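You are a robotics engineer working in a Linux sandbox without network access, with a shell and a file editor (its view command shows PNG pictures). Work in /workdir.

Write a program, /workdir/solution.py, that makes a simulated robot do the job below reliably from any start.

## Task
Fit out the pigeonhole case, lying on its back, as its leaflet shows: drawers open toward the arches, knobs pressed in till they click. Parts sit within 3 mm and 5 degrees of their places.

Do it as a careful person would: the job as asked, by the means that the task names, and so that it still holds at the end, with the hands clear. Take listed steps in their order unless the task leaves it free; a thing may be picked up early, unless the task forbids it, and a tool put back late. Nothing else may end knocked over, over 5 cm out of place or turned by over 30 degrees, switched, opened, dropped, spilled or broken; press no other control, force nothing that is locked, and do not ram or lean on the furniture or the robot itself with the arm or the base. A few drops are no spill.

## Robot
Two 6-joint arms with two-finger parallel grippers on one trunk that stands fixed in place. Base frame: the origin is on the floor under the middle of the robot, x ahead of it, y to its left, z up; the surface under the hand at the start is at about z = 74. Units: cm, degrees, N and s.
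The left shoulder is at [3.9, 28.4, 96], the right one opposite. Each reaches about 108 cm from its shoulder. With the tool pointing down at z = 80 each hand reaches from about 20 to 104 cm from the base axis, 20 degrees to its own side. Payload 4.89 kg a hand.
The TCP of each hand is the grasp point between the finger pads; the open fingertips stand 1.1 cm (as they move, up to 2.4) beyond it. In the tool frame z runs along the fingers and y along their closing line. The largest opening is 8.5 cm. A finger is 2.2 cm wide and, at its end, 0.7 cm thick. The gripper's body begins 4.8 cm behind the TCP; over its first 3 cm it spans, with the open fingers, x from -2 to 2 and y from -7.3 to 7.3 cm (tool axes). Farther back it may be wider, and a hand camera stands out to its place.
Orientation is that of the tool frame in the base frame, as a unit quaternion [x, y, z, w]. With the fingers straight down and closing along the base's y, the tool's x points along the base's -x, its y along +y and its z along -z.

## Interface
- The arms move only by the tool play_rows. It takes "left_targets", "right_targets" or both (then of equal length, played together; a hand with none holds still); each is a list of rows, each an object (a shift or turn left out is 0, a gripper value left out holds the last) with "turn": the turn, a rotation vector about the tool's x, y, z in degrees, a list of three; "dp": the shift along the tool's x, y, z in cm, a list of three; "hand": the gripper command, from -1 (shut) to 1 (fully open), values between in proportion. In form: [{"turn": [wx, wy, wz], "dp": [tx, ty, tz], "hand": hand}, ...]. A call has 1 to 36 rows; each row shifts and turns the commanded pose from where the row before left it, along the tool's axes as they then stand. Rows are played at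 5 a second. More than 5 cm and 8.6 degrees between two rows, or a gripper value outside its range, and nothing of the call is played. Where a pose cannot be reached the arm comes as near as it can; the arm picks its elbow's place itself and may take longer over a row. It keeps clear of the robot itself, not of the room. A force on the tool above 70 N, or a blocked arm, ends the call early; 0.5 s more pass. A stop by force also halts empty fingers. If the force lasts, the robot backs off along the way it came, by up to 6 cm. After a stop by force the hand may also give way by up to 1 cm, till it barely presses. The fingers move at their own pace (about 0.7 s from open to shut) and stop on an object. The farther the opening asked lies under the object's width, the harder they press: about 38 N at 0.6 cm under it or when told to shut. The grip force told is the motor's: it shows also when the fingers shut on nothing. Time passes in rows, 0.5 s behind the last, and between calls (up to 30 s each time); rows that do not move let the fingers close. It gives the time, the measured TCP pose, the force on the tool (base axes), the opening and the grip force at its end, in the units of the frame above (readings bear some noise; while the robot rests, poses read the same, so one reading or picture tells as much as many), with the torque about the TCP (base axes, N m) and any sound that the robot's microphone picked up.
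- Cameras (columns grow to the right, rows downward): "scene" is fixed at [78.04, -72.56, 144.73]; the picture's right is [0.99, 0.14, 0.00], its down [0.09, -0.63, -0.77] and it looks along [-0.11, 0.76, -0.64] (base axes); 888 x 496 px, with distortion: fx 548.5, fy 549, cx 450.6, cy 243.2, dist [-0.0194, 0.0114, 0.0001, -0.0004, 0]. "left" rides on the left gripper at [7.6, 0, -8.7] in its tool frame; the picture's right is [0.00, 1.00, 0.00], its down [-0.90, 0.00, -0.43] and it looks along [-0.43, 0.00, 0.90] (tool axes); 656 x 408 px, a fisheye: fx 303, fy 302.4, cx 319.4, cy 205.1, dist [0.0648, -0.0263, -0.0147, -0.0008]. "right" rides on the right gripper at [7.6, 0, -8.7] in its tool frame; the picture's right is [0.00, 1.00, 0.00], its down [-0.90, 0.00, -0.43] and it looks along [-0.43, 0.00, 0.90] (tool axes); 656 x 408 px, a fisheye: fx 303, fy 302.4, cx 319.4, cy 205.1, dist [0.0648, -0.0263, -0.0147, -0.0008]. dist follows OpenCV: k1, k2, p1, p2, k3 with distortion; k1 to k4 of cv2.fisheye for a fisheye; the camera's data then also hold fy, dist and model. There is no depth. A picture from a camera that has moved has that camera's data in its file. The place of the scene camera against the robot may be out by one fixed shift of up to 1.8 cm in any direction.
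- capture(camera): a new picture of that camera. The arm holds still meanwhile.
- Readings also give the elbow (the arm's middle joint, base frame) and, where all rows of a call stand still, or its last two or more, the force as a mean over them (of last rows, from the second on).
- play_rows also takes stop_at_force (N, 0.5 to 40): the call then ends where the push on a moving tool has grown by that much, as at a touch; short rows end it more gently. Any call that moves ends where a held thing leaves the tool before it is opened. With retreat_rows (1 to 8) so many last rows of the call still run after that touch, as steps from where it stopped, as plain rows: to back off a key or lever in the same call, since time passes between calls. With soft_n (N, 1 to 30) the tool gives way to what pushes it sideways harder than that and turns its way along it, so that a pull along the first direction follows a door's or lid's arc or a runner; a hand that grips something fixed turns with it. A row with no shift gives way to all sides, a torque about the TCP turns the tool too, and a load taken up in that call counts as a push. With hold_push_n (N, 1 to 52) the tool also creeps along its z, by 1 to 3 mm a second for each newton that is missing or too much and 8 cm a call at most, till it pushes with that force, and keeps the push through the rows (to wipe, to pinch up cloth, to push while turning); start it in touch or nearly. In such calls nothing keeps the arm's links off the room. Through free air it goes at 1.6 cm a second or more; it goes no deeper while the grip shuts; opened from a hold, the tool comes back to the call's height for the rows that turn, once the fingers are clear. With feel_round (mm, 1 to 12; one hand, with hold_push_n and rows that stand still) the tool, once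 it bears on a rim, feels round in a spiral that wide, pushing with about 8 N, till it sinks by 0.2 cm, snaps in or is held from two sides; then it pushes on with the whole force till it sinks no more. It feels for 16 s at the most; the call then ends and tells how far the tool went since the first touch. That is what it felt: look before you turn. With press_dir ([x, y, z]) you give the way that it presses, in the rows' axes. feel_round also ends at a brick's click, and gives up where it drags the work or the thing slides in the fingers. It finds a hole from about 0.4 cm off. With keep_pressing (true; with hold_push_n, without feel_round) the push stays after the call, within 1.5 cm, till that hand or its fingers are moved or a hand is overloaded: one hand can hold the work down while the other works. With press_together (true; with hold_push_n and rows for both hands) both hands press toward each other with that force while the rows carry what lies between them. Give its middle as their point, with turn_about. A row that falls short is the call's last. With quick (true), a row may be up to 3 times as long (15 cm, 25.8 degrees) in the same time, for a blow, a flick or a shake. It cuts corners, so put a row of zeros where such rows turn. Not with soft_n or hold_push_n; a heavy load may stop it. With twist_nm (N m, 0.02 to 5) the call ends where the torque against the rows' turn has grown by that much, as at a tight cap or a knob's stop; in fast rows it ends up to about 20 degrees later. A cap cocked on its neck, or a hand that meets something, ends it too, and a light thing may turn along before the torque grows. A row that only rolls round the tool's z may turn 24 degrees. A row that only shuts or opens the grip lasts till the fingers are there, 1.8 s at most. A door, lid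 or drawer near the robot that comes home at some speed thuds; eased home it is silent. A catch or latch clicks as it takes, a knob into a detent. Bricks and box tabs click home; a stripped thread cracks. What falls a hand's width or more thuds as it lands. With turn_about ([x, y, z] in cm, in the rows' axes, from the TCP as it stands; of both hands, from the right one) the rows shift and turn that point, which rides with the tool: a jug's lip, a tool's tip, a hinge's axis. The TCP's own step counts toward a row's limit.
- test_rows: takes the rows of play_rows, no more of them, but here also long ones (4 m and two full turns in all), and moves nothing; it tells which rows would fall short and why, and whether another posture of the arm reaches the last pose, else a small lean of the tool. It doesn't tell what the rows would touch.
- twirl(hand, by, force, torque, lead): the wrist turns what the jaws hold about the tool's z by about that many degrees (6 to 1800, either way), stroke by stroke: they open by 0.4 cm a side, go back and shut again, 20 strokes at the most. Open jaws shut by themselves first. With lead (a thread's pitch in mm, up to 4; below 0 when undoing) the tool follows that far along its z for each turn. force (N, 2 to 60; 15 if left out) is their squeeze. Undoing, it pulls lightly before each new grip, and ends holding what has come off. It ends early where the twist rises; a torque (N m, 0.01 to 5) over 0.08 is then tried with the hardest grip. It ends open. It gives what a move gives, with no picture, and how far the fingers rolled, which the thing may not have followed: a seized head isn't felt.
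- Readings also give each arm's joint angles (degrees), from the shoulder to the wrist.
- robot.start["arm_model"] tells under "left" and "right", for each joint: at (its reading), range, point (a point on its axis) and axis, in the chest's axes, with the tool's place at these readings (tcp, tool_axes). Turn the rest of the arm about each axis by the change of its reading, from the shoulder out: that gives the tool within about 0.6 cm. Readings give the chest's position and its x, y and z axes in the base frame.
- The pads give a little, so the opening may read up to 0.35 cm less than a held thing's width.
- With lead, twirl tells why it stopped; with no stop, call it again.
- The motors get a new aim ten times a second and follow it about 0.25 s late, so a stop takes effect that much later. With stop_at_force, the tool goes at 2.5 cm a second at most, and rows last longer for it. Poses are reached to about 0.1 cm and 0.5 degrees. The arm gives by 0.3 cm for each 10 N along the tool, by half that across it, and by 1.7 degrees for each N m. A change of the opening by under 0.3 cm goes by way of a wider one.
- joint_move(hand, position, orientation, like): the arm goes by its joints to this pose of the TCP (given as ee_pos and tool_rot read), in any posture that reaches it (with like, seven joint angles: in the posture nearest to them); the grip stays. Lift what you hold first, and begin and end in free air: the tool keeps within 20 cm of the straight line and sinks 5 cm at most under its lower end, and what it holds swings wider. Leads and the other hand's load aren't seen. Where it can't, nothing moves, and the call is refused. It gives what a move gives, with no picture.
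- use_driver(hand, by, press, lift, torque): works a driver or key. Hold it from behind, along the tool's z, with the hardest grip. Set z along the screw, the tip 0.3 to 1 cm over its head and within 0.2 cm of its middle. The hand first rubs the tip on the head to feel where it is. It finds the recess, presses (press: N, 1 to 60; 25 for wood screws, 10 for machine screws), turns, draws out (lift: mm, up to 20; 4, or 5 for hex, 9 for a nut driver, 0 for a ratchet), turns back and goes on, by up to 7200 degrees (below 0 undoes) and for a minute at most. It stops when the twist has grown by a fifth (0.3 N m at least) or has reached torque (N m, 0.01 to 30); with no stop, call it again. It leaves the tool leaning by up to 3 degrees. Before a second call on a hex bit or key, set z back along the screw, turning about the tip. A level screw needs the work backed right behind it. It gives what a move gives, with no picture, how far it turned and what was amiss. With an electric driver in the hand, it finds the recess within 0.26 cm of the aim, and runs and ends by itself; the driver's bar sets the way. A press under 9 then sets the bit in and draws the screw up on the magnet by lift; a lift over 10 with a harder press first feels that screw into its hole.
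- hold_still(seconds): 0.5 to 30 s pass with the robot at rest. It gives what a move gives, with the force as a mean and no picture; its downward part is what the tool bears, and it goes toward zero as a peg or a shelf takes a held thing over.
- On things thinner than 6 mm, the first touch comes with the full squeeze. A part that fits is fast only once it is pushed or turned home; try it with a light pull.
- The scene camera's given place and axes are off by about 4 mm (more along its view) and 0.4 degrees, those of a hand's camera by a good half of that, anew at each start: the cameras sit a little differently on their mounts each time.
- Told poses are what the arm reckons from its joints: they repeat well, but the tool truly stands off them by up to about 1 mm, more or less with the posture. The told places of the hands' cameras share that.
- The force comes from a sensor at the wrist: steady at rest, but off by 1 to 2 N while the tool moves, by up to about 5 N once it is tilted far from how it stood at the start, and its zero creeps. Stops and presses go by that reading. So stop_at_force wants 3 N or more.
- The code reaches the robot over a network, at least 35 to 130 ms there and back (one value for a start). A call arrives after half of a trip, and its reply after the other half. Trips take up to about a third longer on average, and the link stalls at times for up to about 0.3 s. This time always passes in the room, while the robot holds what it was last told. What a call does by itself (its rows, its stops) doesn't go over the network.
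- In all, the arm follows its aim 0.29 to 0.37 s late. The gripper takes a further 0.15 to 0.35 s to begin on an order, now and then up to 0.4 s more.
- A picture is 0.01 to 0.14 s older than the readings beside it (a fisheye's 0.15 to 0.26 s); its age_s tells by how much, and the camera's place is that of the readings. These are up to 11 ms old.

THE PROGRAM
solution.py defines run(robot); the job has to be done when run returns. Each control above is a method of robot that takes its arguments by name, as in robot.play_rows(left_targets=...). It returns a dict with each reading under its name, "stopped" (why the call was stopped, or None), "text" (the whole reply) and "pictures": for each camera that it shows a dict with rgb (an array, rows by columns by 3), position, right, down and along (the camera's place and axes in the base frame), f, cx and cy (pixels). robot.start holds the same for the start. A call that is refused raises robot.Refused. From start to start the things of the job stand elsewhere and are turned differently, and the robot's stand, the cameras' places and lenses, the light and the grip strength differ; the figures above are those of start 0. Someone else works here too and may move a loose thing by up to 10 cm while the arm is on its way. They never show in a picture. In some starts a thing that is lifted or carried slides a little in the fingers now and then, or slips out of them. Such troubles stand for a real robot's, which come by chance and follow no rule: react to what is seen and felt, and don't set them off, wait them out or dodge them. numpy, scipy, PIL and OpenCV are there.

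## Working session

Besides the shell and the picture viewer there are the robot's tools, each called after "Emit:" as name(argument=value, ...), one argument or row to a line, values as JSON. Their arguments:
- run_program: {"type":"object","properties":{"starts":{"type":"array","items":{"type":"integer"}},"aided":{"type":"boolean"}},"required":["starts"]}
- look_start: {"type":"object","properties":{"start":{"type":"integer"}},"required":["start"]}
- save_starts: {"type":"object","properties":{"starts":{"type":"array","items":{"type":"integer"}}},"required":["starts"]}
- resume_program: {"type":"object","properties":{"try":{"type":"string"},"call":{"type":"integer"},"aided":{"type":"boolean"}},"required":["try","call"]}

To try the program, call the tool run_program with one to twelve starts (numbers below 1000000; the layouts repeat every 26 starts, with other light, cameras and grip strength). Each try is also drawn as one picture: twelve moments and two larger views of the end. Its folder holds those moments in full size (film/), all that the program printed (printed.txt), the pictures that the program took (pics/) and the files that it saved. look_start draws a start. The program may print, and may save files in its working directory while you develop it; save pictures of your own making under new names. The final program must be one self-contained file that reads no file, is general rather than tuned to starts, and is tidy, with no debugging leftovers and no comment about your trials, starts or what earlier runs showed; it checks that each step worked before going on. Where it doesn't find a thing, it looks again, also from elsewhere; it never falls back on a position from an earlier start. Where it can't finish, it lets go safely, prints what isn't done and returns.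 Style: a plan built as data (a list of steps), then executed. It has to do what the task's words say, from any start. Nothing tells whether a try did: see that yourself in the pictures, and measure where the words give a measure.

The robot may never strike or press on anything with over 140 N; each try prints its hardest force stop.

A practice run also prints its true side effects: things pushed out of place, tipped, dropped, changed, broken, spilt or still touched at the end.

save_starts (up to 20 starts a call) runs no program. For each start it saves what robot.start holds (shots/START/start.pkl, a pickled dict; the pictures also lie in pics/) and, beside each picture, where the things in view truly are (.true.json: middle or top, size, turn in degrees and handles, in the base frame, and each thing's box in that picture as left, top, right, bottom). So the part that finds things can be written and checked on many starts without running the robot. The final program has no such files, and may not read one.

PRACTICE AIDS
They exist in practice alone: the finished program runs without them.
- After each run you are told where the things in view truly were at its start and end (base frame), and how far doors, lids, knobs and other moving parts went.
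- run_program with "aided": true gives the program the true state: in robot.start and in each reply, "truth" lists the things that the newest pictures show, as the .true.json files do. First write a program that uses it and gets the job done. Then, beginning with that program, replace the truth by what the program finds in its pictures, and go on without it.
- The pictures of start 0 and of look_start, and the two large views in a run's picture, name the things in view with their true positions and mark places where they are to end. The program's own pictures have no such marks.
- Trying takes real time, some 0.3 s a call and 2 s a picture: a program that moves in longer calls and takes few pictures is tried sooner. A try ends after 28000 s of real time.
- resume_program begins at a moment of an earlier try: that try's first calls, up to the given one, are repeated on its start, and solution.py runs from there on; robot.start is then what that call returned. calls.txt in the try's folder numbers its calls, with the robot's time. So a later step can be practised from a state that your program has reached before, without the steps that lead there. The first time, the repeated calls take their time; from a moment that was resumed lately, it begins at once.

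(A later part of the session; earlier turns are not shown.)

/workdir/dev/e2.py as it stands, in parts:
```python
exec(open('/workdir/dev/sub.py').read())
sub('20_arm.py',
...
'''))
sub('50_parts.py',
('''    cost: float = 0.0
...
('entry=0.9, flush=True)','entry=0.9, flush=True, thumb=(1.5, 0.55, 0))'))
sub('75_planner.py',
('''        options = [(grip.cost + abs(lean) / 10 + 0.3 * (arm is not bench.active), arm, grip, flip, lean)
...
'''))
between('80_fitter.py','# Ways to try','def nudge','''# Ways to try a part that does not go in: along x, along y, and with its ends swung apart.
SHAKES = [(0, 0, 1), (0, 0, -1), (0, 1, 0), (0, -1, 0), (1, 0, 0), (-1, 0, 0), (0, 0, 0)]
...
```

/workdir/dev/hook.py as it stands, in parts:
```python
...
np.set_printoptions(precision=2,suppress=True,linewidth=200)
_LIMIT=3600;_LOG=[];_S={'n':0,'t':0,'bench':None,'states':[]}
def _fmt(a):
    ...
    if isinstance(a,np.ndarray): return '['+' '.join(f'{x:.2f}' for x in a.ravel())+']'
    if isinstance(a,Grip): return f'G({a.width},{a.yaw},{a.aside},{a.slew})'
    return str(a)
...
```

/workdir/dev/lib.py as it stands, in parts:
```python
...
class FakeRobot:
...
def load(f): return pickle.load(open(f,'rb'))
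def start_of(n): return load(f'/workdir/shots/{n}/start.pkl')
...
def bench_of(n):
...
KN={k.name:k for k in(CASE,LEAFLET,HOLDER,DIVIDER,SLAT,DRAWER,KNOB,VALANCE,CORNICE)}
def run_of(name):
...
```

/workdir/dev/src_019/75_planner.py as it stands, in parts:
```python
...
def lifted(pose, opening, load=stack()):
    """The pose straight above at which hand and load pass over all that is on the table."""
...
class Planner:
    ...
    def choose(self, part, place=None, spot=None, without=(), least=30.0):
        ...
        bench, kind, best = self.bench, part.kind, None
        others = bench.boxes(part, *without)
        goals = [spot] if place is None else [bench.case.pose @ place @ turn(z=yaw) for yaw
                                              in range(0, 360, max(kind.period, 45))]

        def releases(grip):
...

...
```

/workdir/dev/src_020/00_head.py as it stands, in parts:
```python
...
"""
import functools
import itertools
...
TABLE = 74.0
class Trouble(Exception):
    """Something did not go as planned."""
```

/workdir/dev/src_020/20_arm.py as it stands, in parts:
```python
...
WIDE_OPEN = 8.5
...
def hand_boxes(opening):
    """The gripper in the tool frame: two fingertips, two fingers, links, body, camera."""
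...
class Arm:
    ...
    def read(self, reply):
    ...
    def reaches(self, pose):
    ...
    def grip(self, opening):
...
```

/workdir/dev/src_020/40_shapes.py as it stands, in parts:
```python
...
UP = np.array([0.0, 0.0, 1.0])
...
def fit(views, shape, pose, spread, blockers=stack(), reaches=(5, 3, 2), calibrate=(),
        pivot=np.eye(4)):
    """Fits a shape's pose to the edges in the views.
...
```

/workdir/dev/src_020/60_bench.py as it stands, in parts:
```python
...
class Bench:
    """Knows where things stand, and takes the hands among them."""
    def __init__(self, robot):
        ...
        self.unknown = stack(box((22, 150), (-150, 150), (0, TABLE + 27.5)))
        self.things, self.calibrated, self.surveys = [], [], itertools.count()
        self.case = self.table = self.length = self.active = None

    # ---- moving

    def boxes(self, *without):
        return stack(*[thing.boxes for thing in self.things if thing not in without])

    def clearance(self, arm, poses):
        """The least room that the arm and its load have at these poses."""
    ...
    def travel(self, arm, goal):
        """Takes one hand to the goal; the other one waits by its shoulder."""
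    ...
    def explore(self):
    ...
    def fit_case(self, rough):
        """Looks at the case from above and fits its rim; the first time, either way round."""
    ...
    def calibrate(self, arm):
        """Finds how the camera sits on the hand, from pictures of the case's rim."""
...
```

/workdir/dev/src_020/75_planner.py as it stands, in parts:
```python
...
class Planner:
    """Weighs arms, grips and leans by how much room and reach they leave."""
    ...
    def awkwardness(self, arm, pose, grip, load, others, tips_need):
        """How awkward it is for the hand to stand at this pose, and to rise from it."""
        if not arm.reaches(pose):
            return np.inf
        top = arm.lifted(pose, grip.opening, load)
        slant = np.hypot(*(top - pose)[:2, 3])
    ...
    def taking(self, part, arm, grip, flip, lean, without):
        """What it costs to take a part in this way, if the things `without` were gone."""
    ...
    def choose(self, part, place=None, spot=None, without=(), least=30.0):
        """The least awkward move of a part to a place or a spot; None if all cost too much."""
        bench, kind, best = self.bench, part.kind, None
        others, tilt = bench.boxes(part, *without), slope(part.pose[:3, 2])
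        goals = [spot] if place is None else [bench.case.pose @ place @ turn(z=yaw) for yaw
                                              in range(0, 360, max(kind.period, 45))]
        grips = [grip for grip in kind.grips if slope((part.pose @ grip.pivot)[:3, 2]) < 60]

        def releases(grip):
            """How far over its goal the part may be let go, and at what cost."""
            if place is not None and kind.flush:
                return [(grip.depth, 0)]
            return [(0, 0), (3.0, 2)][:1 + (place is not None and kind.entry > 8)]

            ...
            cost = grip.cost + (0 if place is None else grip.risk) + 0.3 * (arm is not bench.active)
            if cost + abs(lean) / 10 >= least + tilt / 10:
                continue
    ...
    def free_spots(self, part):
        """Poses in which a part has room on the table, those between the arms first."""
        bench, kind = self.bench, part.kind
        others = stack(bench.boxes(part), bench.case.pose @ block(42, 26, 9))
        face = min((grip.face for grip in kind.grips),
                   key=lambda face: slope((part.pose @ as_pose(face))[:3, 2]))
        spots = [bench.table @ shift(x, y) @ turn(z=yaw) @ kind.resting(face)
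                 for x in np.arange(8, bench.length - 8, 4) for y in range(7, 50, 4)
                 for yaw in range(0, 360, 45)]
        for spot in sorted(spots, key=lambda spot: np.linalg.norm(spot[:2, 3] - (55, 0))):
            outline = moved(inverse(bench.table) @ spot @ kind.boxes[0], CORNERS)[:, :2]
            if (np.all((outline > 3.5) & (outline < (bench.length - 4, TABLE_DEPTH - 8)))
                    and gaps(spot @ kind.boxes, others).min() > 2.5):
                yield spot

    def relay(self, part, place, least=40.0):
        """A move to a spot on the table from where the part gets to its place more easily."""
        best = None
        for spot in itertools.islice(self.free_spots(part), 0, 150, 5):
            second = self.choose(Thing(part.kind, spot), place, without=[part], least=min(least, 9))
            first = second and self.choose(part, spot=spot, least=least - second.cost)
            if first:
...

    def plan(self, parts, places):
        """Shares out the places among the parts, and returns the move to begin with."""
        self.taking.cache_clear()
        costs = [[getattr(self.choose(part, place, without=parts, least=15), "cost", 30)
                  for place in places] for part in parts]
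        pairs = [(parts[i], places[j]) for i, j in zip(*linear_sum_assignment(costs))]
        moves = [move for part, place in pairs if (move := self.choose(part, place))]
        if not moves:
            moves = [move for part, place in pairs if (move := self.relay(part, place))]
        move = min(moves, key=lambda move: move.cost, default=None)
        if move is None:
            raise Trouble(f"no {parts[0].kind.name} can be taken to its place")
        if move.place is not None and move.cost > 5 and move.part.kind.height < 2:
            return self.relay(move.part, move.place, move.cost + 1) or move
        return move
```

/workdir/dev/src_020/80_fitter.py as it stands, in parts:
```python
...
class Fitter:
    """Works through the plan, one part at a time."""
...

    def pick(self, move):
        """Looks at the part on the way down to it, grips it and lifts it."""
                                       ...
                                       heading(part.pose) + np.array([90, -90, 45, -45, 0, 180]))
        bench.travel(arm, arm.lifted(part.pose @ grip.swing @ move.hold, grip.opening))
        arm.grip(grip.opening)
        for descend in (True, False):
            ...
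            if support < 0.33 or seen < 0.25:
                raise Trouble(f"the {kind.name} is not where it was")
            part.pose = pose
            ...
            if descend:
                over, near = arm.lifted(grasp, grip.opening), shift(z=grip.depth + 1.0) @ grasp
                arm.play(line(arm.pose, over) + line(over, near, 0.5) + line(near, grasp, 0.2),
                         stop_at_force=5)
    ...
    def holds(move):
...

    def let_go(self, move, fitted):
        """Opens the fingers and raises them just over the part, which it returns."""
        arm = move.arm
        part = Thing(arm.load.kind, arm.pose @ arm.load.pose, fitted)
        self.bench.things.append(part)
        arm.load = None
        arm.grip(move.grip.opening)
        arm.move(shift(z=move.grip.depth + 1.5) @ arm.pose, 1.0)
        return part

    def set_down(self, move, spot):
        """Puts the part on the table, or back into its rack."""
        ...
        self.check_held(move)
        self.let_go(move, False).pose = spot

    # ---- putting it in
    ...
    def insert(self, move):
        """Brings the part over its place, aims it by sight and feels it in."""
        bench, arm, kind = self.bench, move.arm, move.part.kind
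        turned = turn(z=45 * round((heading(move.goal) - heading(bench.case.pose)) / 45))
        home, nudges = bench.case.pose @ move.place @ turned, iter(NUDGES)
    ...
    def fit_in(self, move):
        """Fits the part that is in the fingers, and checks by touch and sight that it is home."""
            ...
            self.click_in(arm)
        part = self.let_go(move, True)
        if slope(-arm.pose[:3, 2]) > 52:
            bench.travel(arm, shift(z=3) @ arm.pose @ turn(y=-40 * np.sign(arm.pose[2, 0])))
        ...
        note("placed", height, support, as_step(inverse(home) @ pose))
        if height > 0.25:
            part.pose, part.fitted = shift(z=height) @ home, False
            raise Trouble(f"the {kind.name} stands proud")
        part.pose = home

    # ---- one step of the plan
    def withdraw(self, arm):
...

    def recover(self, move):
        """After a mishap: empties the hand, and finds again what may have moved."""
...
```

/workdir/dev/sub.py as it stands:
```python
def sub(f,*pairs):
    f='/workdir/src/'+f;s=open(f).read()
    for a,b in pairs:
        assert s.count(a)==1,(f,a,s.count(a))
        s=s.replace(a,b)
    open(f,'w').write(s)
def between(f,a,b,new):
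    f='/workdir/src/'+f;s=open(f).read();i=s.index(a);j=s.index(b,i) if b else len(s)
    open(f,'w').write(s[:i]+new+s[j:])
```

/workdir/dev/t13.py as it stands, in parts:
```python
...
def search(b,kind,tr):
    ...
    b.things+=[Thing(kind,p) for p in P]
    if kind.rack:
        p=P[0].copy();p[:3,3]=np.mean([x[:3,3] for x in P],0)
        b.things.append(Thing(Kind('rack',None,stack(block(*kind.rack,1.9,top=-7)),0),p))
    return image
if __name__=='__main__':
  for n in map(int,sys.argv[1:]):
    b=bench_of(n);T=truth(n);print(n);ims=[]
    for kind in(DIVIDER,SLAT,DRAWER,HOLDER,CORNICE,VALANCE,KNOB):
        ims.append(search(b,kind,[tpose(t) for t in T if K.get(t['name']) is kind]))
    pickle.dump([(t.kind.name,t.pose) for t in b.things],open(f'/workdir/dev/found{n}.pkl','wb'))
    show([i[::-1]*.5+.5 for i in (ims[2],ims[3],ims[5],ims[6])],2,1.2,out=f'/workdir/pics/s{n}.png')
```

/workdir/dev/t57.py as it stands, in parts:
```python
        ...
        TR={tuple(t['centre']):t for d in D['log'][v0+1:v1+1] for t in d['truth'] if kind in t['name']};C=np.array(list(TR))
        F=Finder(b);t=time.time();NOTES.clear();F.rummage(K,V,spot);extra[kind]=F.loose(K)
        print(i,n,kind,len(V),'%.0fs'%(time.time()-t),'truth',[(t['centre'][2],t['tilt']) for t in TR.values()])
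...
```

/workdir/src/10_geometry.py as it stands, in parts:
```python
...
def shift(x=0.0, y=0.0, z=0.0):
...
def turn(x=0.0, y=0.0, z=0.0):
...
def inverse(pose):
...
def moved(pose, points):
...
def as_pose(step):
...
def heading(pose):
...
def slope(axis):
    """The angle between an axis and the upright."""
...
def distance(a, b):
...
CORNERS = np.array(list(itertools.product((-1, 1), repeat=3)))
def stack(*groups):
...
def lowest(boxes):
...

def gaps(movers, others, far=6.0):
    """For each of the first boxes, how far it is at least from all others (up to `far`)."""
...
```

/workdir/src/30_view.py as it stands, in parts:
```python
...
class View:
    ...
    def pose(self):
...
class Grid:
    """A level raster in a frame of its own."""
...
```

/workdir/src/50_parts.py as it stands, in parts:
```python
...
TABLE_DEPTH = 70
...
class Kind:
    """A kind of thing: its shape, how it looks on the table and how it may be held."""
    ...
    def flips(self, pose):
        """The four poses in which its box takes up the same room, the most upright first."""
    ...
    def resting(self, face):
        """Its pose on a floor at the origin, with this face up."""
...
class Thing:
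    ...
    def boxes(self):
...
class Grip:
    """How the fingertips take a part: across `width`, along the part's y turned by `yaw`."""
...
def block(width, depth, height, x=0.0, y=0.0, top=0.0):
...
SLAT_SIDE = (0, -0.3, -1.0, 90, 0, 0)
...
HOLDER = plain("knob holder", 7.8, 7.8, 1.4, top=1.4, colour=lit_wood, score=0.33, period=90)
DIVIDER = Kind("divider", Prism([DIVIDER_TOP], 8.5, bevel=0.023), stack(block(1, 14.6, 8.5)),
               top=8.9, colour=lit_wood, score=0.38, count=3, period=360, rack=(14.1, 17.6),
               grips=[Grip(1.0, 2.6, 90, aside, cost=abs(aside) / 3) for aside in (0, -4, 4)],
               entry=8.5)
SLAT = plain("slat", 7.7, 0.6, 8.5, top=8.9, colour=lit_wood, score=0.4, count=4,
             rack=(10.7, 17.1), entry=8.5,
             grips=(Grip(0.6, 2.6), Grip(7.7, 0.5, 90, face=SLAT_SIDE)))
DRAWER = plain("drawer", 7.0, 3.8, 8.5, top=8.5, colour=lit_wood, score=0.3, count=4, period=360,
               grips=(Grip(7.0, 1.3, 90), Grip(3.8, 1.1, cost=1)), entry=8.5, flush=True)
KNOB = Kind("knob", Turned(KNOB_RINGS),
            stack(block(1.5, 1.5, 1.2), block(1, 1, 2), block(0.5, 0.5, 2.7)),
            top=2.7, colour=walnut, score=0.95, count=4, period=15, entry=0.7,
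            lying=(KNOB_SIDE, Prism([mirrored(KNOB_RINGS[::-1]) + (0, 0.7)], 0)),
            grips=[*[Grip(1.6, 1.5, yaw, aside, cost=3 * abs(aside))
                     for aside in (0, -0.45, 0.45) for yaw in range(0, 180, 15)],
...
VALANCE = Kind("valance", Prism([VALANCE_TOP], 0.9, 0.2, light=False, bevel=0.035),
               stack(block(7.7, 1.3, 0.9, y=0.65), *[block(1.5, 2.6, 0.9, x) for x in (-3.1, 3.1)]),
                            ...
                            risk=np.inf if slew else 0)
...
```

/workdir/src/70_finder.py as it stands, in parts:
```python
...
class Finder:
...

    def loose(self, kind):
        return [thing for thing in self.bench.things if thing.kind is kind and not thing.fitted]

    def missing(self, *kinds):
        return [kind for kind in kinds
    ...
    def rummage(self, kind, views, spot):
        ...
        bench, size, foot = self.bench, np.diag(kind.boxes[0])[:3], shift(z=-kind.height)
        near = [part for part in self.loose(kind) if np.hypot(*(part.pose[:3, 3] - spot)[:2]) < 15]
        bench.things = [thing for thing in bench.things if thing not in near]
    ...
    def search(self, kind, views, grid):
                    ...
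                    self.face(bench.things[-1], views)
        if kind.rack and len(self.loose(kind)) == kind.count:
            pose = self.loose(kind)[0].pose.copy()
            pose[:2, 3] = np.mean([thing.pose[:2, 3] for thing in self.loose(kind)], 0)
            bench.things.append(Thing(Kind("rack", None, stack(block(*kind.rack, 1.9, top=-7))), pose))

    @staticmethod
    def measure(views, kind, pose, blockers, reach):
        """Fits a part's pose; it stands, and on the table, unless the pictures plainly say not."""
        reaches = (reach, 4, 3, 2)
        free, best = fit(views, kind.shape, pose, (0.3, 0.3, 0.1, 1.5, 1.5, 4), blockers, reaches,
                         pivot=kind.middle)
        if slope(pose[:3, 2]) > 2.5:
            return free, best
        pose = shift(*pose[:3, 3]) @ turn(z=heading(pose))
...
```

```bash
cd /workdir; cat > /tmp/e.py <<'E'
exec(open('/workdir/dev/sub.py').read())
sub('10_geometry.py',('''def gaps(''','''def highest(boxes):
    return -lowest(-boxes)


def gaps('''))
sub('50_parts.py',
('''               grips=[Grip(1.0, 2.6, 90, aside, cost=abs(aside) / 3) for aside in (0, -4, 4)],
''','''               grips=[Grip(1.0, depth, 90, aside, cost=abs(aside) / 3 + 4 * (depth < 2))
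                      for depth in (2.6, 1.1) for aside in (0, -4, 4, -6.3, 6.3)],
'''),
('''             grips=(Grip(0.6, 2.6), Grip(7.7, 0.5, 90, face=SLAT_SIDE)))''',
'''             grips=[*[Grip(0.6, depth, 0, aside, cost=abs(aside) + 4 * (depth < 2))
                      for depth in (2.6, 1.1) for aside in (0, -2.7, 2.7)],
                    Grip(7.7, 0.5, 90, cost=2, face=SLAT_SIDE)])'''),
('''               grips=(Grip(7.0, 1.3, 90), Grip(3.8, 1.1, cost=1)), entry=8.5, flush=True)''',
'''               grips=[Grip(7.0, 1.3, 90), Grip(3.8, 1.1, cost=1),
                      *[Grip(7.0, 2.6, 90, y, cost=1, risk=np.inf) for y in (-1, 1)],
                      *[Grip(3.8, 2.0, 0, x, cost=2, risk=np.inf) for x in (-2.6, 2.6)]],
               entry=8.5, flush=True)'''))
sub('70_finder.py',
('''            bench.things.append(Thing(Kind("rack", None, stack(block(*kind.rack, 1.9, top=-7))), pose))
''','''            bench.things.append(Thing(Kind("rack", None, stack(block(*kind.rack, 1.9, top=-7))), pose))
            bench.slots[kind] = [thing.pose for thing in self.loose(kind)]
'''),
('''        if kind.rack and len(self.loose(kind)) == kind.count:''','''        if kind.rack and kind not in bench.slots and not self.missing(kind):'''),
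('''if np.hypot(*(part.pose[:3, 3] - spot)[:2]) < 15]''','''if np.hypot(*(part.pose[:3, 3] - spot)[:2]) < 18]'''))
sub('60_bench.py',('''        self.things, self.calibrated, self.surveys = [], [], itertools.count()
''','''        self.things, self.slots, self.calibrated, self.surveys = [], {}, [], itertools.count()
'''))
sub('75_planner.py',
('''        if not arm.reaches(pose):
            return np.inf
        top =''','''        if slope(-pose[:3, 2]) > 62 or not arm.reaches(pose):
            return np.inf
        top ='''),
('''        others, tilt = bench.boxes(part, *without), slope(part.pose[:3, 2])
''','''        others = bench.boxes(part, *without)
        if kind is DRAWER and place is not None and part.tilt > 30:
            return None         # its open side is told once it stands
'''),
('''        grips = [grip for grip in kind.grips if slope((part.pose @ grip.pivot)[:3, 2]) < 60]
''','''        grips = [grip for grip in kind.grips
                 if slope((part.pose @ grip.pivot)[:3, 2]) < (110 if kind.tall else 60)
                 and (part.tilt > 10 or not any(grip.face))]
'''),
('[:1 + (place is not None and kind.entry > 8)]','[:1 + (place is not None and kind.tall)]'),
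('least + tilt / 10','least + part.tilt / 10'),
('''        others = stack(bench.boxes(part), bench.case.pose @ block(42, 26, 9))
        face = min((grip.face for grip in kind.grips),
                   key=lambda face: slope((part.pose @ as_pose(face))[:3, 2]))
        spots = [bench.table @ shift(x, y) @ turn(z=yaw) @ kind.resting(face)
                 for x in np.arange(8, bench.length - 8, 4) for y in range(7, 50, 4)
                 for yaw in range(0, 360, 45)]
        for spot in sorted(spots, key=lambda spot: np.linalg.norm(spot[:2, 3] - (55, 0))):
            outline = moved(inverse(bench.table) @ spot @ kind.boxes[0], CORNERS)[:, :2]
            if (np.all((outline > 3.5) & (outline < (bench.length - 4, TABLE_DEPTH - 8)))
                    and gaps(spot @ kind.boxes, others).min() > 2.5):
                yield spot
''','''        if kind.rack:
            others = stack(*[thing.boxes for thing in bench.things if thing.kind.shape and thing is not part])
            return [slot @ turn(z=yaw) for slot in bench.slots[kind] for yaw in (0, 180)
                    if gaps(slot @ kind.boxes, others).min() > 1]
        others = stack(bench.boxes(part), bench.case.pose @ block(42, 26, 9))
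        rest = kind.resting(kind.lying[0] if kind.lying and part.tilt > 45 else (0,) * 6)
        spots = [bench.table @ shift(x, y) @ turn(z=yaw) @ rest for x in np.arange(8, bench.length - 8, 4)
                 for y in range(7, 50, 4) for yaw in range(0, 360, 45)]

        def roomy(spot):
            outline = moved(inverse(bench.table) @ spot @ kind.boxes[0], CORNERS)[:, :2]
            return (np.all((outline > 3.5) & (outline < (bench.length - 4, TABLE_DEPTH - 8)))
                    and gaps(spot @ kind.boxes, others).min() > 2.5)

        spots.sort(key=lambda spot: np.linalg.norm(spot[:2, 3] - (55, 0)))
        return list(itertools.islice(filter(roomy, spots), 0, 200, 5))

    def parking(self, move):
        """Where to put down the part in the fingers: back where it stood, or on a free spot."""
        part, others = move.part, self.bench.boxes()
        spots = [part.pose @ move.grip.swing] * (part.tilt < 2) or self.free_spots(part)
        return min(spots, default=part.pose, key=lambda spot: self.awkwardness(
            move.arm, spot @ move.hold, move.grip, move.arm.load.boxes, others, 0.2))
'''),
('for spot in itertools.islice(self.free_spots(part), 0, 150, 5):','for spot in self.free_spots(part):'),
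('"""Poses in which a part has room on the table, those between the arms first."""','"""Poses in which a part has room, in its rack or on the table between the arms."""'),
('''        self.taking.cache_clear()
        costs =''','''        self.taking.cache_clear()
        for part in parts:      # a fallen part may lean on the others, so it goes first
            if part.kind.tall and part.tilt > 9:
                twins = part.kind.flips(part.pose) if part.kind is SLAT else [part.pose]
                twins = [Thing(part.kind, pose) for pose in twins]
                moves = [move for twin in twins for place in places
                         if (move := self.choose(twin, place, without=[part]))]
                moves = moves or [move for twin in twins if (move := self.relay(twin, places[0], [part]))]
                if moves:
                    move = min(moves, key=lambda move: move.cost)
                    part.pose, move.part = move.part.pose, part
                    return move
        costs ='''),
('''    def relay(self, part, place, least=40.0):''','''    def relay(self, part, place, without=(), least=40.0):'''),
('''without=[part], least=min(least, 9))
            first = second and self.choose(part, spot=spot, least=least - second.cost)''','''None, [part, *without], min(least, 9))
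            first = second and self.choose(part, None, spot, without, least - second.cost)'''),
('self.relay(move.part, move.place, move.cost + 1)','self.relay(move.part, move.place, least=move.cost + 1)'))
E
python /tmp/e.py
cat > dev/t58.py <<'E'
exec(open('/workdir/dev/lib.py').read())
def note(*a): pass
drops=load('/workdir/dev/drops.pkl')
for n in map(int,sys.argv[1:]):
    VV,arms,D=run_of(f'020_start{n}');R=load(f'/workdir/dev/rum{n}.pkl')
    for i,th in R.items():
        K=KN[drops[i][3]];b=Bench(FakeRobot(start_of(n)));b.arms=list(arms.values());st=D['end'];b.table=st['table'];b.length=st['length'];b.room=st['room'];b.unknown=st['unknown'];b.calibrated=b.arms;b.active=b.arms[0]
        b.things=[Thing(KN.get(k) or Kind(k,None,bx),p,f) for k,p,f,bx in th];b.case=b.things[0]
        for k in (DIVIDER,SLAT): b.slots[k]=[t.pose for t in VV[27].things if t.kind is k]
        P=Planner(b);parts=[t for t in b.things if t.kind is K];o=f'{i} {n} {K.name} tilts {[round(p.tilt) for p in parts]}:';T=time.time();places=list(dict(PLAN)[K])
        for leg in range(6):
            parts=[t for t in b.things if t.kind is K and not t.fitted]
            if not parts or max(p.tilt for p in parts)<3: break
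            try: m=P.plan(parts,places)
            except Trouble: o+=' FAIL';break
            home=m.place is not None;g=m.grip
            o+=f' [t{m.part.tilt:.0f} {m.arm.name[0]} G{g.width},{g.depth},{g.aside} tool {slope(-(m.part.pose@m.hold)[:3,2]):.0f}/{slope(-(m.goal@m.hold)[:3,2]):.0f} c{m.cost:.0f} p{m.proud}]'+('' if home else '>')
            b.things.remove(m.part);b.things.append(Thing(K,m.goal,home));b.active=m.arm
            places=[p for p in places if p is not m.place]
        print(o,f'{time.time()-T:.0f}s',flush=True)
E
export OMP_NUM_THREADS=1; python dev/t58.py 0 5 10 > /tmp/a.txt 2>&1 & python dev/t58.py 16 20 > /tmp/b.txt 2>&1; wait; cat /tmp/a.txt /tmp/b.txt
```

```text
0 0 divider tilts [0, 7, 25]: [t0 l G1.0,2.6,0 tool 0/0 c3 p0] FAIL 5s
1 0 slat tilts [0, 0, 0, 4]: [t0 r G0.6,2.6,0 tool 0/0 c0 p0] [t4 r G0.6,2.6,0 tool 4/0 c0 p0] 1s
2 0 drawer tilts [0, 0, 0]: 0s
5 0 drawer tilts [0, 0]: 0s
6 0 slat tilts [0, 0, 4, 89]: [t4 r G0.6,2.6,0 tool 4/0 c1 p0] [t0 r G0.6,2.6,0 tool 10/10 c1 p0] [t0 l G0.6,2.6,0 tool 10/10 c2 p0] FAIL 8s
7 0 divider tilts [0, 27, 7]: [t0 l G1.0,2.6,0 tool 0/0 c3 p0] FAIL 6s
0 5 divider tilts [0, 7, 25]: [t0 l G1.0,2.6,0 tool 0/0 c3 p0] FAIL 6s
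1 5 slat tilts [0, 0, 0, 4]: [t0 r G0.6,2.6,0 tool 0/0 c0 p0] [t4 r G0.6,2.6,0 tool 4/0 c0 p0] 1s
2 5 drawer tilts [0, 0, 0]: 0s
5 5 drawer tilts [0, 0]: 0s
6 5 slat tilts [0, 0, 4, 89]: [t4 r G0.6,2.6,0 tool 4/0 c1 p0] [t0 r G0.6,2.6,0 tool 10/10 c1 p0] [t0 l G0.6,2.6,0 tool 10/10 c2 p0] FAIL 4s
7 5 divider tilts [0, 27, 7]: [t0 l G1.0,2.6,0 tool 0/0 c3 p0] FAIL 6s
8 5 divider tilts [0, 14, 7]: [t14 l G1.0,1.1,6.3 tool 17/10 c12 p3.0] [t0 l G1.0,2.6,0 tool 0/0 c0 p0] [t7 l G1.0,2.6,0 tool 7/0 c0 p0] 1s
9 5 slat tilts [0, 0, 0, 90]: [t0 r G0.6,2.6,0 tool 0/0 c0 p0] [t0 r G0.6,2.6,0 tool 10/10 c2 p0] [t0 r G0.6,2.6,0 tool 0/0 c2 p3.0] FAIL 6s
10 5 drawer tilts [0, 0, 0, 90]: [t0 l G7.0,1.3,0.0 tool 0/0 c0 p1.3] [t0 l G7.0,1.3,0.0 tool 0/0 c0 p1.3] [t0 l G7.0,1.3,0.0 tool 0/0 c0 p1.3] FAIL 10s
13 5 drawer tilts [0, 90, 0, 90]: [t0 l G7.0,1.3,0.0 tool 0/0 c0 p1.3] [t0 l G7.0,1.3,0.0 tool 0/0 c0 p1.3] FAIL 15s
14 5 slat tilts [90, 0, 0, 1]: [t0 r G0.6,2.6,0 tool 10/10 c2 p0] [t1 r G0.6,2.6,0 tool 1/0 c2 p3.0] [t0 r G0.6,2.6,0 tool 0/0 c2 p3.0] FAIL 7s
0 10 divider tilts [0, 7, 25]: [t0 l G1.0,2.6,0 tool 0/0 c3 p0] FAIL 6s
1 10 slat tilts [0, 0, 0, 4]: [t0 r G0.6,2.6,0 tool 0/0 c0 p0] [t4 r G0.6,2.6,0 tool 4/0 c0 p0] 2s
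2 10 drawer tilts [0, 0, 0]: 0s
5 10 drawer tilts [0, 0]: 0s
6 10 slat tilts [0, 0, 4, 89]: [t4 r G0.6,2.6,0 tool 4/0 c1 p0] [t0 r G0.6,2.6,0 tool 20/20 c3 p0] [t0 l G0.6,2.6,2.7 tool 30/30 c8 p3.0] FAIL 9s
7 10 divider tilts [0, 27, 7]: [t0 l G1.0,2.6,0 tool 0/0 c3 p0] FAIL 5s
8 10 divider tilts [0, 14, 7]: [t14 l G1.0,1.1,6.3 tool 17/10 c12 p3.0] [t0 l G1.0,2.6,0 tool 0/0 c0 p0] [t7 l G1.0,2.6,0 tool 7/0 c0 p0] 1s
9 10 slat tilts [0, 0, 0, 90]: [t0 r G0.6,2.6,0 tool 0/0 c2 p3.0] [t0 r G0.6,2.6,-2.7 tool 0/0 c3 p0] [t0 r G0.6,2.6,-2.7 tool 30/30 c8 p3.0] FAIL 11s
10 10 drawer tilts [0, 0, 0, 90]: [t0 l G7.0,1.3,0.0 tool 0/0 c0 p1.3] [t0 l G7.0,1.3,0.0 tool 0/0 c0 p1.3] [t0 l G7.0,1.3,0.0 tool 0/0 c0 p1.3] FAIL 4s
13 10 drawer tilts [0, 90, 0, 90]: [t0 l G7.0,1.3,0.0 tool 0/0 c0 p1.3] [t0 l G7.0,1.3,0.0 tool 0/0 c0 p1.3] FAIL 7s
14 10 slat tilts [90, 0, 0, 1]: [t1 r G0.6,2.6,0 tool 1/0 c2 p3.0] [t0 r G0.6,2.6,2.7 tool 0/0 c3 p0] [t0 r G0.6,2.6,2.7 tool 30/30 c8 p3.0] FAIL 12s
15 10 slat tilts [0, 0, 0, 90]: [t90 r G0.6,2.6,0 tool 40/50 c7 p3.0] 1s
16 10 drawer tilts [0, 0, 0]: 0s
19 10 drawer tilts [0, 0, 138]: [t0 l G7.0,1.3,0.0 tool 0/0 c0 p1.3] [t0 r G7.0,1.3,0.0 tool 0/0 c0 p1.3] FAIL 4s
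20 10 slat tilts [0, 5, 87, 89]: [t0 r G0.6,2.6,0 tool 0/0 c0 p0] [t5 r G0.6,2.6,0 tool 5/0 c0 p0] FAIL 7s
21 10 divider tilts [0]: 0s
22 16 divider tilts [0, 87, 0]: [t0 l G1.0,2.6,-4 tool 0/0 c1 p0] [t0 l G1.0,2.6,-6.3 tool 0/0 c5 p3.0] FAIL 2s
23 16 slat tilts [0, 0, 25, 5]: [t25 l G0.6,1.1,2.7 tool 39/30 c13 p0] [t0 l G0.6,2.6,0 tool 10/10 c1 p0] [t5 l G0.6,2.6,0 tool 12/10 c1 p0] 5s
24 16 drawer tilts [0, 0, 0, 90]: [t0 l G7.0,1.3,0.0 tool 0/0 c0 p1.3] [t0 l G7.0,1.3,0.0 tool 0/0 c0 p1.3] [t0 l G7.0,1.3,0.0 tool 0/0 c0 p1.3] FAIL 15s
27 16 drawer tilts [90, 0, 77, 0]: [t77 r G7.0,2.6,-1 tool 27/50 c7 p0]> [t0 l G7.0,1.3,0.0 tool 0/0 c0 p1.3] [t0 l G7.0,1.3,0.0 tool 0/0 c0 p1.3] [t0 r G7.0,1.3,0.0 tool 10/10 c4 p1.3] FAIL 19s
28 16 slat tilts [25, 0, 82, 5]: [t25 l G0.6,1.1,-2.7 tool 39/30 c11 p0] [t82 l G0.6,2.6,0 tool 42/40 c6 p3.0] [t0 l G0.6,2.6,0 tool 10/10 c1 p0] [t5 l G0.6,2.6,2.7 tool 22/20 c5 p0] 6s
29 16 divider tilts [87, 9, 5]: [t9 l G1.0,2.6,-4 tool 9/0 c2 p0] [t5 l G1.0,2.6,-6.3 tool 5/0 c5 p3.0] FAIL 2s
22 20 divider tilts [0, 87, 0]: [t0 l G1.0,2.6,-4 tool 0/0 c1 p0] [t0 l G1.0,2.6,-6.3 tool 0/0 c5 p3.0] FAIL 3s
23 20 slat tilts [0, 0, 25, 5]: [t25 l G0.6,1.1,2.7 tool 39/30 c13 p0] [t0 l G0.6,2.6,0 tool 10/10 c1 p0] [t5 l G0.6,2.6,0 tool 12/10 c1 p0] 5s
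24 20 drawer tilts [0, 0, 0, 90]: [t0 l G7.0,1.3,0.0 tool 0/0 c0 p1.3] [t0 l G7.0,1.3,0.0 tool 0/0 c0 p1.3] [t0 l G7.0,1.3,0.0 tool 0/0 c0 p1.3] FAIL 14s
27 20 drawer tilts [90, 0, 77, 0]: [t77 l G7.0,2.6,-1 tool 27/50 c6 p0]> [t0 l G7.0,1.3,0.0 tool 0/0 c0 p1.3] [t0 l G7.0,1.3,0.0 tool 0/0 c0 p1.3] [t0 l G7.0,1.3,0.0 tool 0/0 c0 p1.3] FAIL 18s
28 20 slat tilts [25, 0, 82, 5]: [t25 l G0.6,1.1,-2.7 tool 39/30 c11 p0] [t82 l G0.6,2.6,0 tool 42/40 c6 p3.0] [t0 l G0.6,2.6,0 tool 10/10 c1 p0] [t5 l G0.6,2.6,2.7 tool 22/20 c5 p0] 6s
29 20 divider tilts [87, 9, 5]: [t9 l G1.0,2.6,-4 tool 9/0 c2 p0] [t5 l G1.0,2.6,-6.3 tool 5/0 c5 p3.0] FAIL 2s
30 20 divider tilts [0, 0, 75]: [t0 l G1.0,2.6,0 tool 0/0 c0 p0] [t0 l G1.0,2.6,0 tool 0/0 c0 p0] FAIL 2s
31 20 slat tilts [90, 0, 0, 0]: [t0 l G0.6,2.6,0 tool 10/10 c1 p0] [t0 l G0.6,2.6,0 tool 10/10 c2 p0] [t0 l G0.6,2.6,0 tool 20/20 c3 p0] FAIL 13s
32 20 drawer tilts [0, 0, 0]: 0s
35 20 drawer tilts [0, 71, 90]: [t71 r G3.8,2.0,-2.6 tool 60/20 c6 p0]> [t90 l G7.0,1.3,0.0 tool 40/50 c5 p0]> 5s
36 20 slat tilts [90, 90, 0, 0]: [t90 l G7.7,0.5,0.0 tool 30/60 c9 p3.0] [t0 l G0.6,2.6,0 tool 10/10 c2 p0] [t0 l G0.6,2.6,0 tool 20/20 c3 p0] FAIL 13s
37 20 divider tilts [0, 77, 74]: [t0 l G1.0,2.6,0 tool 0/0 c0 p0] FAIL 2s
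```

```bash
cd /workdir; cat > /tmp/e.py <<'E'
exec(open('/workdir/dev/sub.py').read())
sub('80_fitter.py',
('''    def pick(self, move):''','''    @staticmethod
    def just_over(part, grasp, opening):
        """The pose over a grasp, along the pads, at which the fingertips are clear of the part."""
        rise = UP - grasp[:3, 1] * grasp[2, 1]
        depth = highest(part.boxes) - lowest(grasp @ hand_boxes(round(opening, 1))[:2])
        return shift(*rise / rise[2] * (depth + 1.1)) @ grasp

    def pick(self, move):'''),
('''        bench.travel(arm, arm.lifted(part.pose @ grip.swing @ move.hold, grip.opening))
''','''        grasp = part.pose @ grip.swing @ move.hold
        bench.travel(arm, arm.lifted(self.just_over(part, grasp, grip.opening), grip.opening))
'''),
('''                over, near = arm.lifted(grasp, grip.opening), shift(z=grip.depth + 1.0) @ grasp
''','''                near = self.just_over(part, grasp, grip.opening)
                over = arm.lifted(near, grip.opening)
'''),
('''        arm.move(shift(z=move.grip.depth + 1.5) @ arm.pose, 1.0)
        return part
''','''        arm.move(shift(z=0.4) @ self.just_over(part, arm.pose, move.grip.opening), 1.0)
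        return part
'''),
('''        if height > 0.25:
            part.pose, part.fitted = shift(z=height) @ home, False
            raise Trouble(f"the {kind.name} stands proud")
        part.pose = home
''','''        part.pose, part.fitted = shift(z=height) @ home, height < 0.25 and support > 0.25
        if not part.fitted:
            raise Trouble(f"the {kind.name} is not home")
        part.pose = home
'''),
('''        """Opens the fingers and raises them just over the part, which it returns."""
        arm = move.arm
        part = Thing(arm.load.kind, arm.pose @ arm.load.pose, fitted)
        self.bench.things.append(part)
        arm.load = None
''','''        """Opens the fingers and raises them just over the part."""
        arm, part = move.arm, move.part
        part.pose, arm.load = arm.pose @ arm.load.pose, None
        self.bench.things.append(part)
'''),
('def let_go(self, move, fitted):','def let_go(self, move):'),
('''move.grip.opening), 1.0)
        return part
''','''move.grip.opening), 1.0)
'''),
('''        self.let_go(move, False).pose = spot
''','''        self.let_go(move)
        move.part.pose = spot
'''),
('''        bench, arm, kind = self.bench, move.arm, move.part.kind
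        home = self.insert(move)''','''        bench, arm, part, kind = self.bench, move.arm, move.part, move.part.kind
        home = self.insert(move)'''),
('''        part = self.let_go(move, True)
''','''        self.let_go(move)
'''))
between('80_fitter.py','    def recover(self',None,'''    def look_again(self, part):
        """Forgets where a part was thought to be, and finds it anew."""
        self.bench.things = [thing for thing in self.bench.things if thing is not part]
        self.finder.seek(part.kind, (part.pose @ part.kind.middle)[:3, 3] * (1, 1, 0) + (0, 0, TABLE + 3))

    def carry_out(self, move):
        self.bench.calibrate(move.arm)
        fallen = move.part.tilt > 2
        self.pick(move)
        if move.place is None:
            self.set_down(move, move.goal)
        else:
            self.fit_in(move)
        self.withdraw(move.arm)
        if fallen and move.place is None:
            self.look_again(move.part)

    def recover(self, move):
        """After a mishap: empties the hand, and finds again what may have moved."""
        arm, part = move.arm, move.part
        if arm.load and self.holds(move):
            self.withdraw(arm)
            self.set_down(move, self.planner.parking(move))
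            self.withdraw(arm)
            self.bench.fit_case(self.bench.case.pose)
            return
        if arm.load:
            part.pose, arm.load = arm.pose @ arm.load.pose, None
        arm.grip(move.grip.opening)
        self.withdraw(arm)
        if not part.fitted:
            self.look_again(part)

    def work(self, kind, places):
        """Fits a part of this kind in each of the places, and strikes those off."""
        self.finder.take_stock(kind)
        failed = None
        for _ in range(3 * len(places) + 6):
            move = failed or self.planner.plan(kind, places)
            note("recover" if failed else "move", kind.name, move.place is None or move.place[0, 3], move.arm.name, move.part.pose[:3, 3], move.part.tilt, move.grip, heading(move.hold), slope(-(move.part.pose @ move.hold)[:3, 2]), move.cost)
            try:
                (self.recover if failed else self.carry_out)(move)
                failed = None
            except Trouble as trouble:
                note("trouble", trouble)
                failed = move
                self.planner.shunned.append(move)
            if move.part.fitted:
                places[:] = [place for place in places if place is not move.place]
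            if not places:
                return
        raise Trouble(f"too much went wrong with the {kind.name}")

    def stand_clear(self):
        """Lowers what is still held till it rests, lets go, and takes the hands away."""
        for arm in self.bench.arms:
            with contextlib.suppress(Trouble):
                if arm.load:
                    drop = lowest(arm.pose @ arm.load.boxes) - TABLE
                    arm.move(shift(z=-drop) @ arm.pose, 0.5, stop_at_force=4)
                    arm.grip(min(WIDE_OPEN, arm.opening + 1.4))
                    arm.load = None
                self.withdraw(arm)
                if distance(arm.pose, arm.rest) > 2:
                    self.bench.travel(arm, arm.rest)


def run(robot):
    bench = Bench(robot)
    fitter = Fitter(bench)
    steps = [(kind, list(places)) for kind, places in PLAN]
    try:
        bench.explore()
        fitter.finder.take_stock(DIVIDER, SLAT, DRAWER, HOLDER, CORNICE, VALANCE, KNOB)
        for kind, places in steps:
            fitter.work(kind, places)
    except Trouble as trouble:
        print(f"Stopped: {trouble}.  Not fitted:",
              ", ".join(f"{len(places)} x {kind.name}" for kind, places in steps if places))
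    fitter.stand_clear()
''')
sub('00_head.py',('import functools','import contextlib\nimport functools'))
sub('75_planner.py',('''    def plan(self, parts, places):''','''    def plan(self, kind, places):'''),
('''        self.taking.cache_clear()
''','''        parts = self.bench.loose(kind)
        if not parts:
            raise Trouble(f"no {kind.name} was found")
        self.taking.cache_clear()
'''),('{parts[0].kind.name}','{kind.name}'),
('if part.kind.tall and part.tilt','if kind.tall and part.tilt'),
('''part.kind.flips(part.pose) if part.kind is SLAT else [part.pose]
                twins = [Thing(part.kind, pose) for pose in twins]''','''[Thing(kind, pose) for pose in (kind.flips(part.pose) if kind is SLAT else [part.pose])]'''),
('move.part.kind.height < 2','kind.height < 2'))
sub('70_finder.py',('''    def loose(self, kind):
        return [thing for thing in self.bench.things if thing.kind is kind and not thing.fitted]

''',''))
s=open('/workdir/src/70_finder.py').read().replace('self.loose(','bench.loose(');open('/workdir/src/70_finder.py','w').write(s)
sub('60_bench.py',('''    # ---- moving

''','''    def loose(self, kind):
        return [thing for thing in self.things if thing.kind is kind and not thing.fitted]

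'''),('''    def clearance(self''','''    # ---- moving

    def clearance(self'''))
E
python /tmp/e.py; sed -i 's/P.plan(parts,places)/P.plan(kind,places)/' dev/t27.py; sed -i 's/P.plan(parts,places)/P.plan(K,places)/' dev/t58.py; sed -i 's/F.loose(K)/b.loose(K)/g; s/    VV,arms,D=run_of(f.020_start{n}.);extra={}/&;out={}/' dev/t57.py
sed -i "s/return f'G({a.width},{a.yaw},{a.aside},{a.slew})'/return f'G({a.width:.1f},{a.depth},{a.yaw:.0f},{a.aside},{a.slew})'/; s/_LIMIT=3600/_LIMIT=4500/" dev/hook.py
cat dev/t46.py; export OMP_NUM_THREADS=1; python dev/t27.py 0 1 3 5 10 13 > /tmp/a.txt 2>&1 & python dev/t27.py 14 16 18 20 23 24 > /tmp/b.txt 2>&1; wait; cat /tmp/a.txt /tmp/b.txt
```

```text
exec(open('/workdir/dev/lib.py').read())
exec(open('/workdir/dev/t27.py').read().split("if __name__")[0].split('\n',1)[1])
C=[]
def note(*a): C.append(a)
for n in map(int,sys.argv[1:]):
    b=world(n);old=[t for t in b.things if t.kind is KNOB];b.things=[t for t in b.things if t.kind is not KNOB];C.clear();T=time.time()
    Finder(b).search(KNOB,b.views[2:],Grid(b.table,(-4,b.length),(-4,TABLE_DEPTH),0.2))
    o=f'{n}:'
    for t in b.things:
        if t.kind is KNOB:
            near=[c for c in C if np.linalg.norm(c[5][:2]-t.pose[:2,3])<2]
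            o+=f' | {t.pose[0,3]:.0f},{t.pose[1,3]:.0f}'+'UL'[int(slope(t.pose[:3,2])>30)]
            for h in(2.1,.7):
                m=max([c for c in near if abs(c[2]-h)<.1],key=lambda c:c[3]+c[4],default=None)
                o+=f' {m[3]:.2f}/{m[4]:.2f}' if m else ' -'
    rest=[c for c in C if min([np.linalg.norm(c[5][:2]-t.pose[:2,3]) for t in b.things if t.kind is KNOB],default=9)>=2]
    m=max(rest,key=lambda c:c[3]+c[4],default=None)
    print(o,'|| next',m and f'{m[2]:.1f} {m[3]:.2f}/{m[4]:.2f} {m[5][:2].round()}',f'{time.time()-T:.0f}s',flush=True)
0: DIV l l l SLA r r r l-10 DRA l l l l KNO l l r-10 r-30(3) VAL r r l-10 r20a3.3w(4)> r COR r 20s
1: DIV l l l SLA r r10 r-10(4) l40(6) DRA l l l l KNO l r r r-30(4) VAL r r r r-10 COR r10 12s
3: DIV l l l SLA r r r r10 DRA r r r r KNO r r r r20 VAL r r r rw> r COR r 16s
5: DIV l l l SLA r r r r10 DRA r r r r KNO r r r r-30(3) VAL l l10 l-10 r20(4) COR r 10s
10: DIV l r r SLA r r r r DRA r r r r KNO r r r r10 VAL r l r10a0.9(5) r10w> r COR r 10s
13: DIV l r r SLA r r r r DRA r r r r KNO r r10 r10 r10a0.45(3) VAL r10 r rw> r rw> r COR r 24s
14: DIV l l l SLA r r10 r10(4) l40(6) DRA l l l l KNO r r r10 l10(3) VAL l l-10 rw> r r-30(3)> l COR r10 24s
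16: DIV l l la-4 SLA l10 l10 l-10 l20(3) DRA l l l l KNO l l l r-10 VAL r l l10 lw> l COR r-20(3) 19s
18: DIV l l l SLA r r r r DRA r r r l KNO l r-10 ra-0.45(3) r-30(3) VAL r r r ra0.9(3) COR r 18s
20: DIV l l l SLA l10 l10 l10 l20(3) DRA l l l l KNO l l l l VAL l l r r COR r10 17s
23: DIV l l l SLA r r r10 l-20(4) DRA l l l l KNO r20a-0.45(4) r20a0.45(4) r-40(5) rLw> r20a0.3L(4) VAL r r r r10 COR r-35(4) 48s
24: DIV l l l SLA r r r r10 DRA r r r r KNO r r20 r30(4) r-40(4) VAL r r r r COR r 13s
```

```bash
cd /workdir; cat > /tmp/e.py <<'E'
exec(open('/workdir/dev/sub.py').read())
between('70_finder.py','    @staticmethod\n    def measure','    @staticmethod\n    def best_views','''    @staticmethod
    def measure(views, kind, pose, blockers, reach):
        """Fits a part's pose; it stands, and on the table, unless the pictures plainly say not."""
        reaches, middle = (reach, 4, 3, 2), inverse(pose) @ shift(*(pose @ kind.middle)[:3, 3])
        free, best = fit(views, kind.shape, pose, (0.3, 0.3, 0.1, 1, 1, 4), blockers, reaches, pivot=middle)
        if slope(pose[:3, 2]) > 2.5:
            return free, best
        spread = np.array([0.3, 0.3, 0.1, 0, 0, 3 * (kind is not KNOB)])
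        pose, support = fit(views, kind.shape, shift(*pose[:3, 3]) @ turn(z=heading(pose)), spread,
                            blockers, reaches)
        above = pose[2, 3] - TABLE - kind.top
        if above < (0.6 if kind.rack else 0.18):
            pose, support = fit(views, kind.shape, shift(z=-above) @ pose, spread * (1, 1, 0, 0, 0, 1),
                                blockers, (3, 2))
        return (free, best) if best > support + 0.12 and slope(free[:3, 2]) > 2.5 else (pose, support)

''')
E
python /tmp/e.py
cat > dev/t59.py <<'E'
exec(open('/workdir/dev/lib.py').read())
C=[]
def note(*a): C.append(a)
for n in map(int,sys.argv[1:]):
    b=bench_of(n);b.look_at=lambda *a,**k:[];b.survey=lambda:None;b.views=b.views[2:];T=time.time()
    old=load(f'/workdir/dev/found{n}.pkl');b.things=[Thing(KN[k],p) for k,p in old if k in('case','leaflet')];b.case=b.things[0]
    F=Finder(b)
    for k in (DIVIDER,SLAT,DRAWER,HOLDER,CORNICE,VALANCE,KNOB): F.search(k,b.views,Grid(b.table,(-4,b.length),(-4,TABLE_DEPTH),0.2))
    o=f'{n}: missing {[k.name for k in F.missing(DIVIDER,SLAT,DRAWER,HOLDER,CORNICE,VALANCE,KNOB)]}'
    for t in b.things[2:]:
        c=[p for k,p in old if k==t.kind.name];p=min(c,key=lambda p:distance(p,t.pose),default=None)
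        if p is None: continue
        d=distance(p,t.pose);dy=(heading(p)-heading(t.pose)+t.kind.period/2)%t.kind.period-t.kind.period/2
        if d>.15 or t.tilt>0.1 or (abs(dy)>2 and t.kind not in(KNOB,DRAWER) and t.kind.shape): o+=f' | {t.kind.name} d{d:.2f} yaw{dy:.0f} t{t.tilt:.0f}'
    print(o,f'{time.time()-T:.0f}s',flush=True)
E
export OMP_NUM_THREADS=1; python dev/t59.py 0 1 2 3 4 5 6 7 8 9 10 11 12 > /tmp/a.txt 2>&1 & python dev/t59.py 13 14 15 16 17 18 19 20 21 22 23 24 > /tmp/b.txt 2>&1; wait; cat /tmp/a.txt /tmp/b.txt
```

```text
0: missing [] 32s
1: missing [] | knob d0.21 yaw6 t0 | knob d0.51 yaw6 t0 32s
2: missing [] | knob d0.18 yaw6 t0 | knob d0.27 yaw6 t0 33s
3: missing [] | knob d0.20 yaw6 t0 | knob d0.59 yaw6 t0 | knob d0.30 yaw6 t0 35s
4: missing [] | knob d0.00 yaw-0 t79 30s
5: missing [] | divider d0.16 yaw-0 t0 | valance d0.20 yaw0 t0 | knob d0.54 yaw6 t0 30s
6: missing [] | slat d0.19 yaw-0 t0 | knob d0.17 yaw6 t0 28s
7: missing [] 40s
8: missing [] | cornice d0.28 yaw-0 t0 | knob d0.26 yaw6 t0 | knob d0.45 yaw6 t0 33s
9: missing [] 31s
10: missing [] 26s
11: missing [] | valance d0.21 yaw0 t0 | valance d0.21 yaw0 t0 | knob d0.55 yaw6 t0 | knob d0.17 yaw6 t0 | knob d0.20 yaw6 t0 34s
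12: missing [] | slat d0.15 yaw-0 t0 | valance d0.15 yaw-0 t0 | valance d0.19 yaw-1 t0 | knob d0.00 yaw0 t79 34s
13: missing [] 28s
14: missing ['divider'] | valance d0.18 yaw-0 t0 | knob d0.43 yaw6 t0 | knob d0.16 yaw6 t0 33s
15: missing [] | slat d0.27 yaw-0 t0 | slat d0.27 yaw0 t0 | rack d0.20 yaw1 t0 | knob d0.40 yaw6 t0 | knob d0.26 yaw6 t0 32s
16: missing [] | valance d0.16 yaw0 t0 | knob d0.18 yaw6 t0 32s
17: missing [] | cornice d0.21 yaw0 t0 | knob d0.58 yaw6 t0 | knob d0.29 yaw6 t0 31s
18: missing [] | drawer d0.16 yaw1 t0 | drawer d0.17 yaw-0 t0 | drawer d0.15 yaw-3 t0 | knob d0.39 yaw6 t0 | knob d0.40 yaw6 t0 | knob d0.30 yaw6 t0 | knob d0.54 yaw6 t0 32s
19: missing [] | knob d0.00 yaw-0 t79 31s
20: missing [] | divider d0.15 yaw-0 t0 | divider d0.19 yaw-0 t0 | slat d0.15 yaw-0 t0 | drawer d0.16 yaw1 t0 | valance d0.16 yaw-0 t0 | knob d0.19 yaw6 t0 | knob d0.17 yaw6 t0 34s
21: missing [] | slat d0.16 yaw-0 t0 | valance d0.23 yaw-0 t0 | knob d0.18 yaw6 t0 | knob d0.19 yaw6 t0 34s
22: missing [] | knob d0.01 yaw-0 t78 33s
23: missing [] | cornice d0.20 yaw-0 t0 | knob d0.01 yaw-0 t80 32s
24: missing [] | knob d0.17 yaw6 t0 | knob d0.37 yaw6 t0 38s
```

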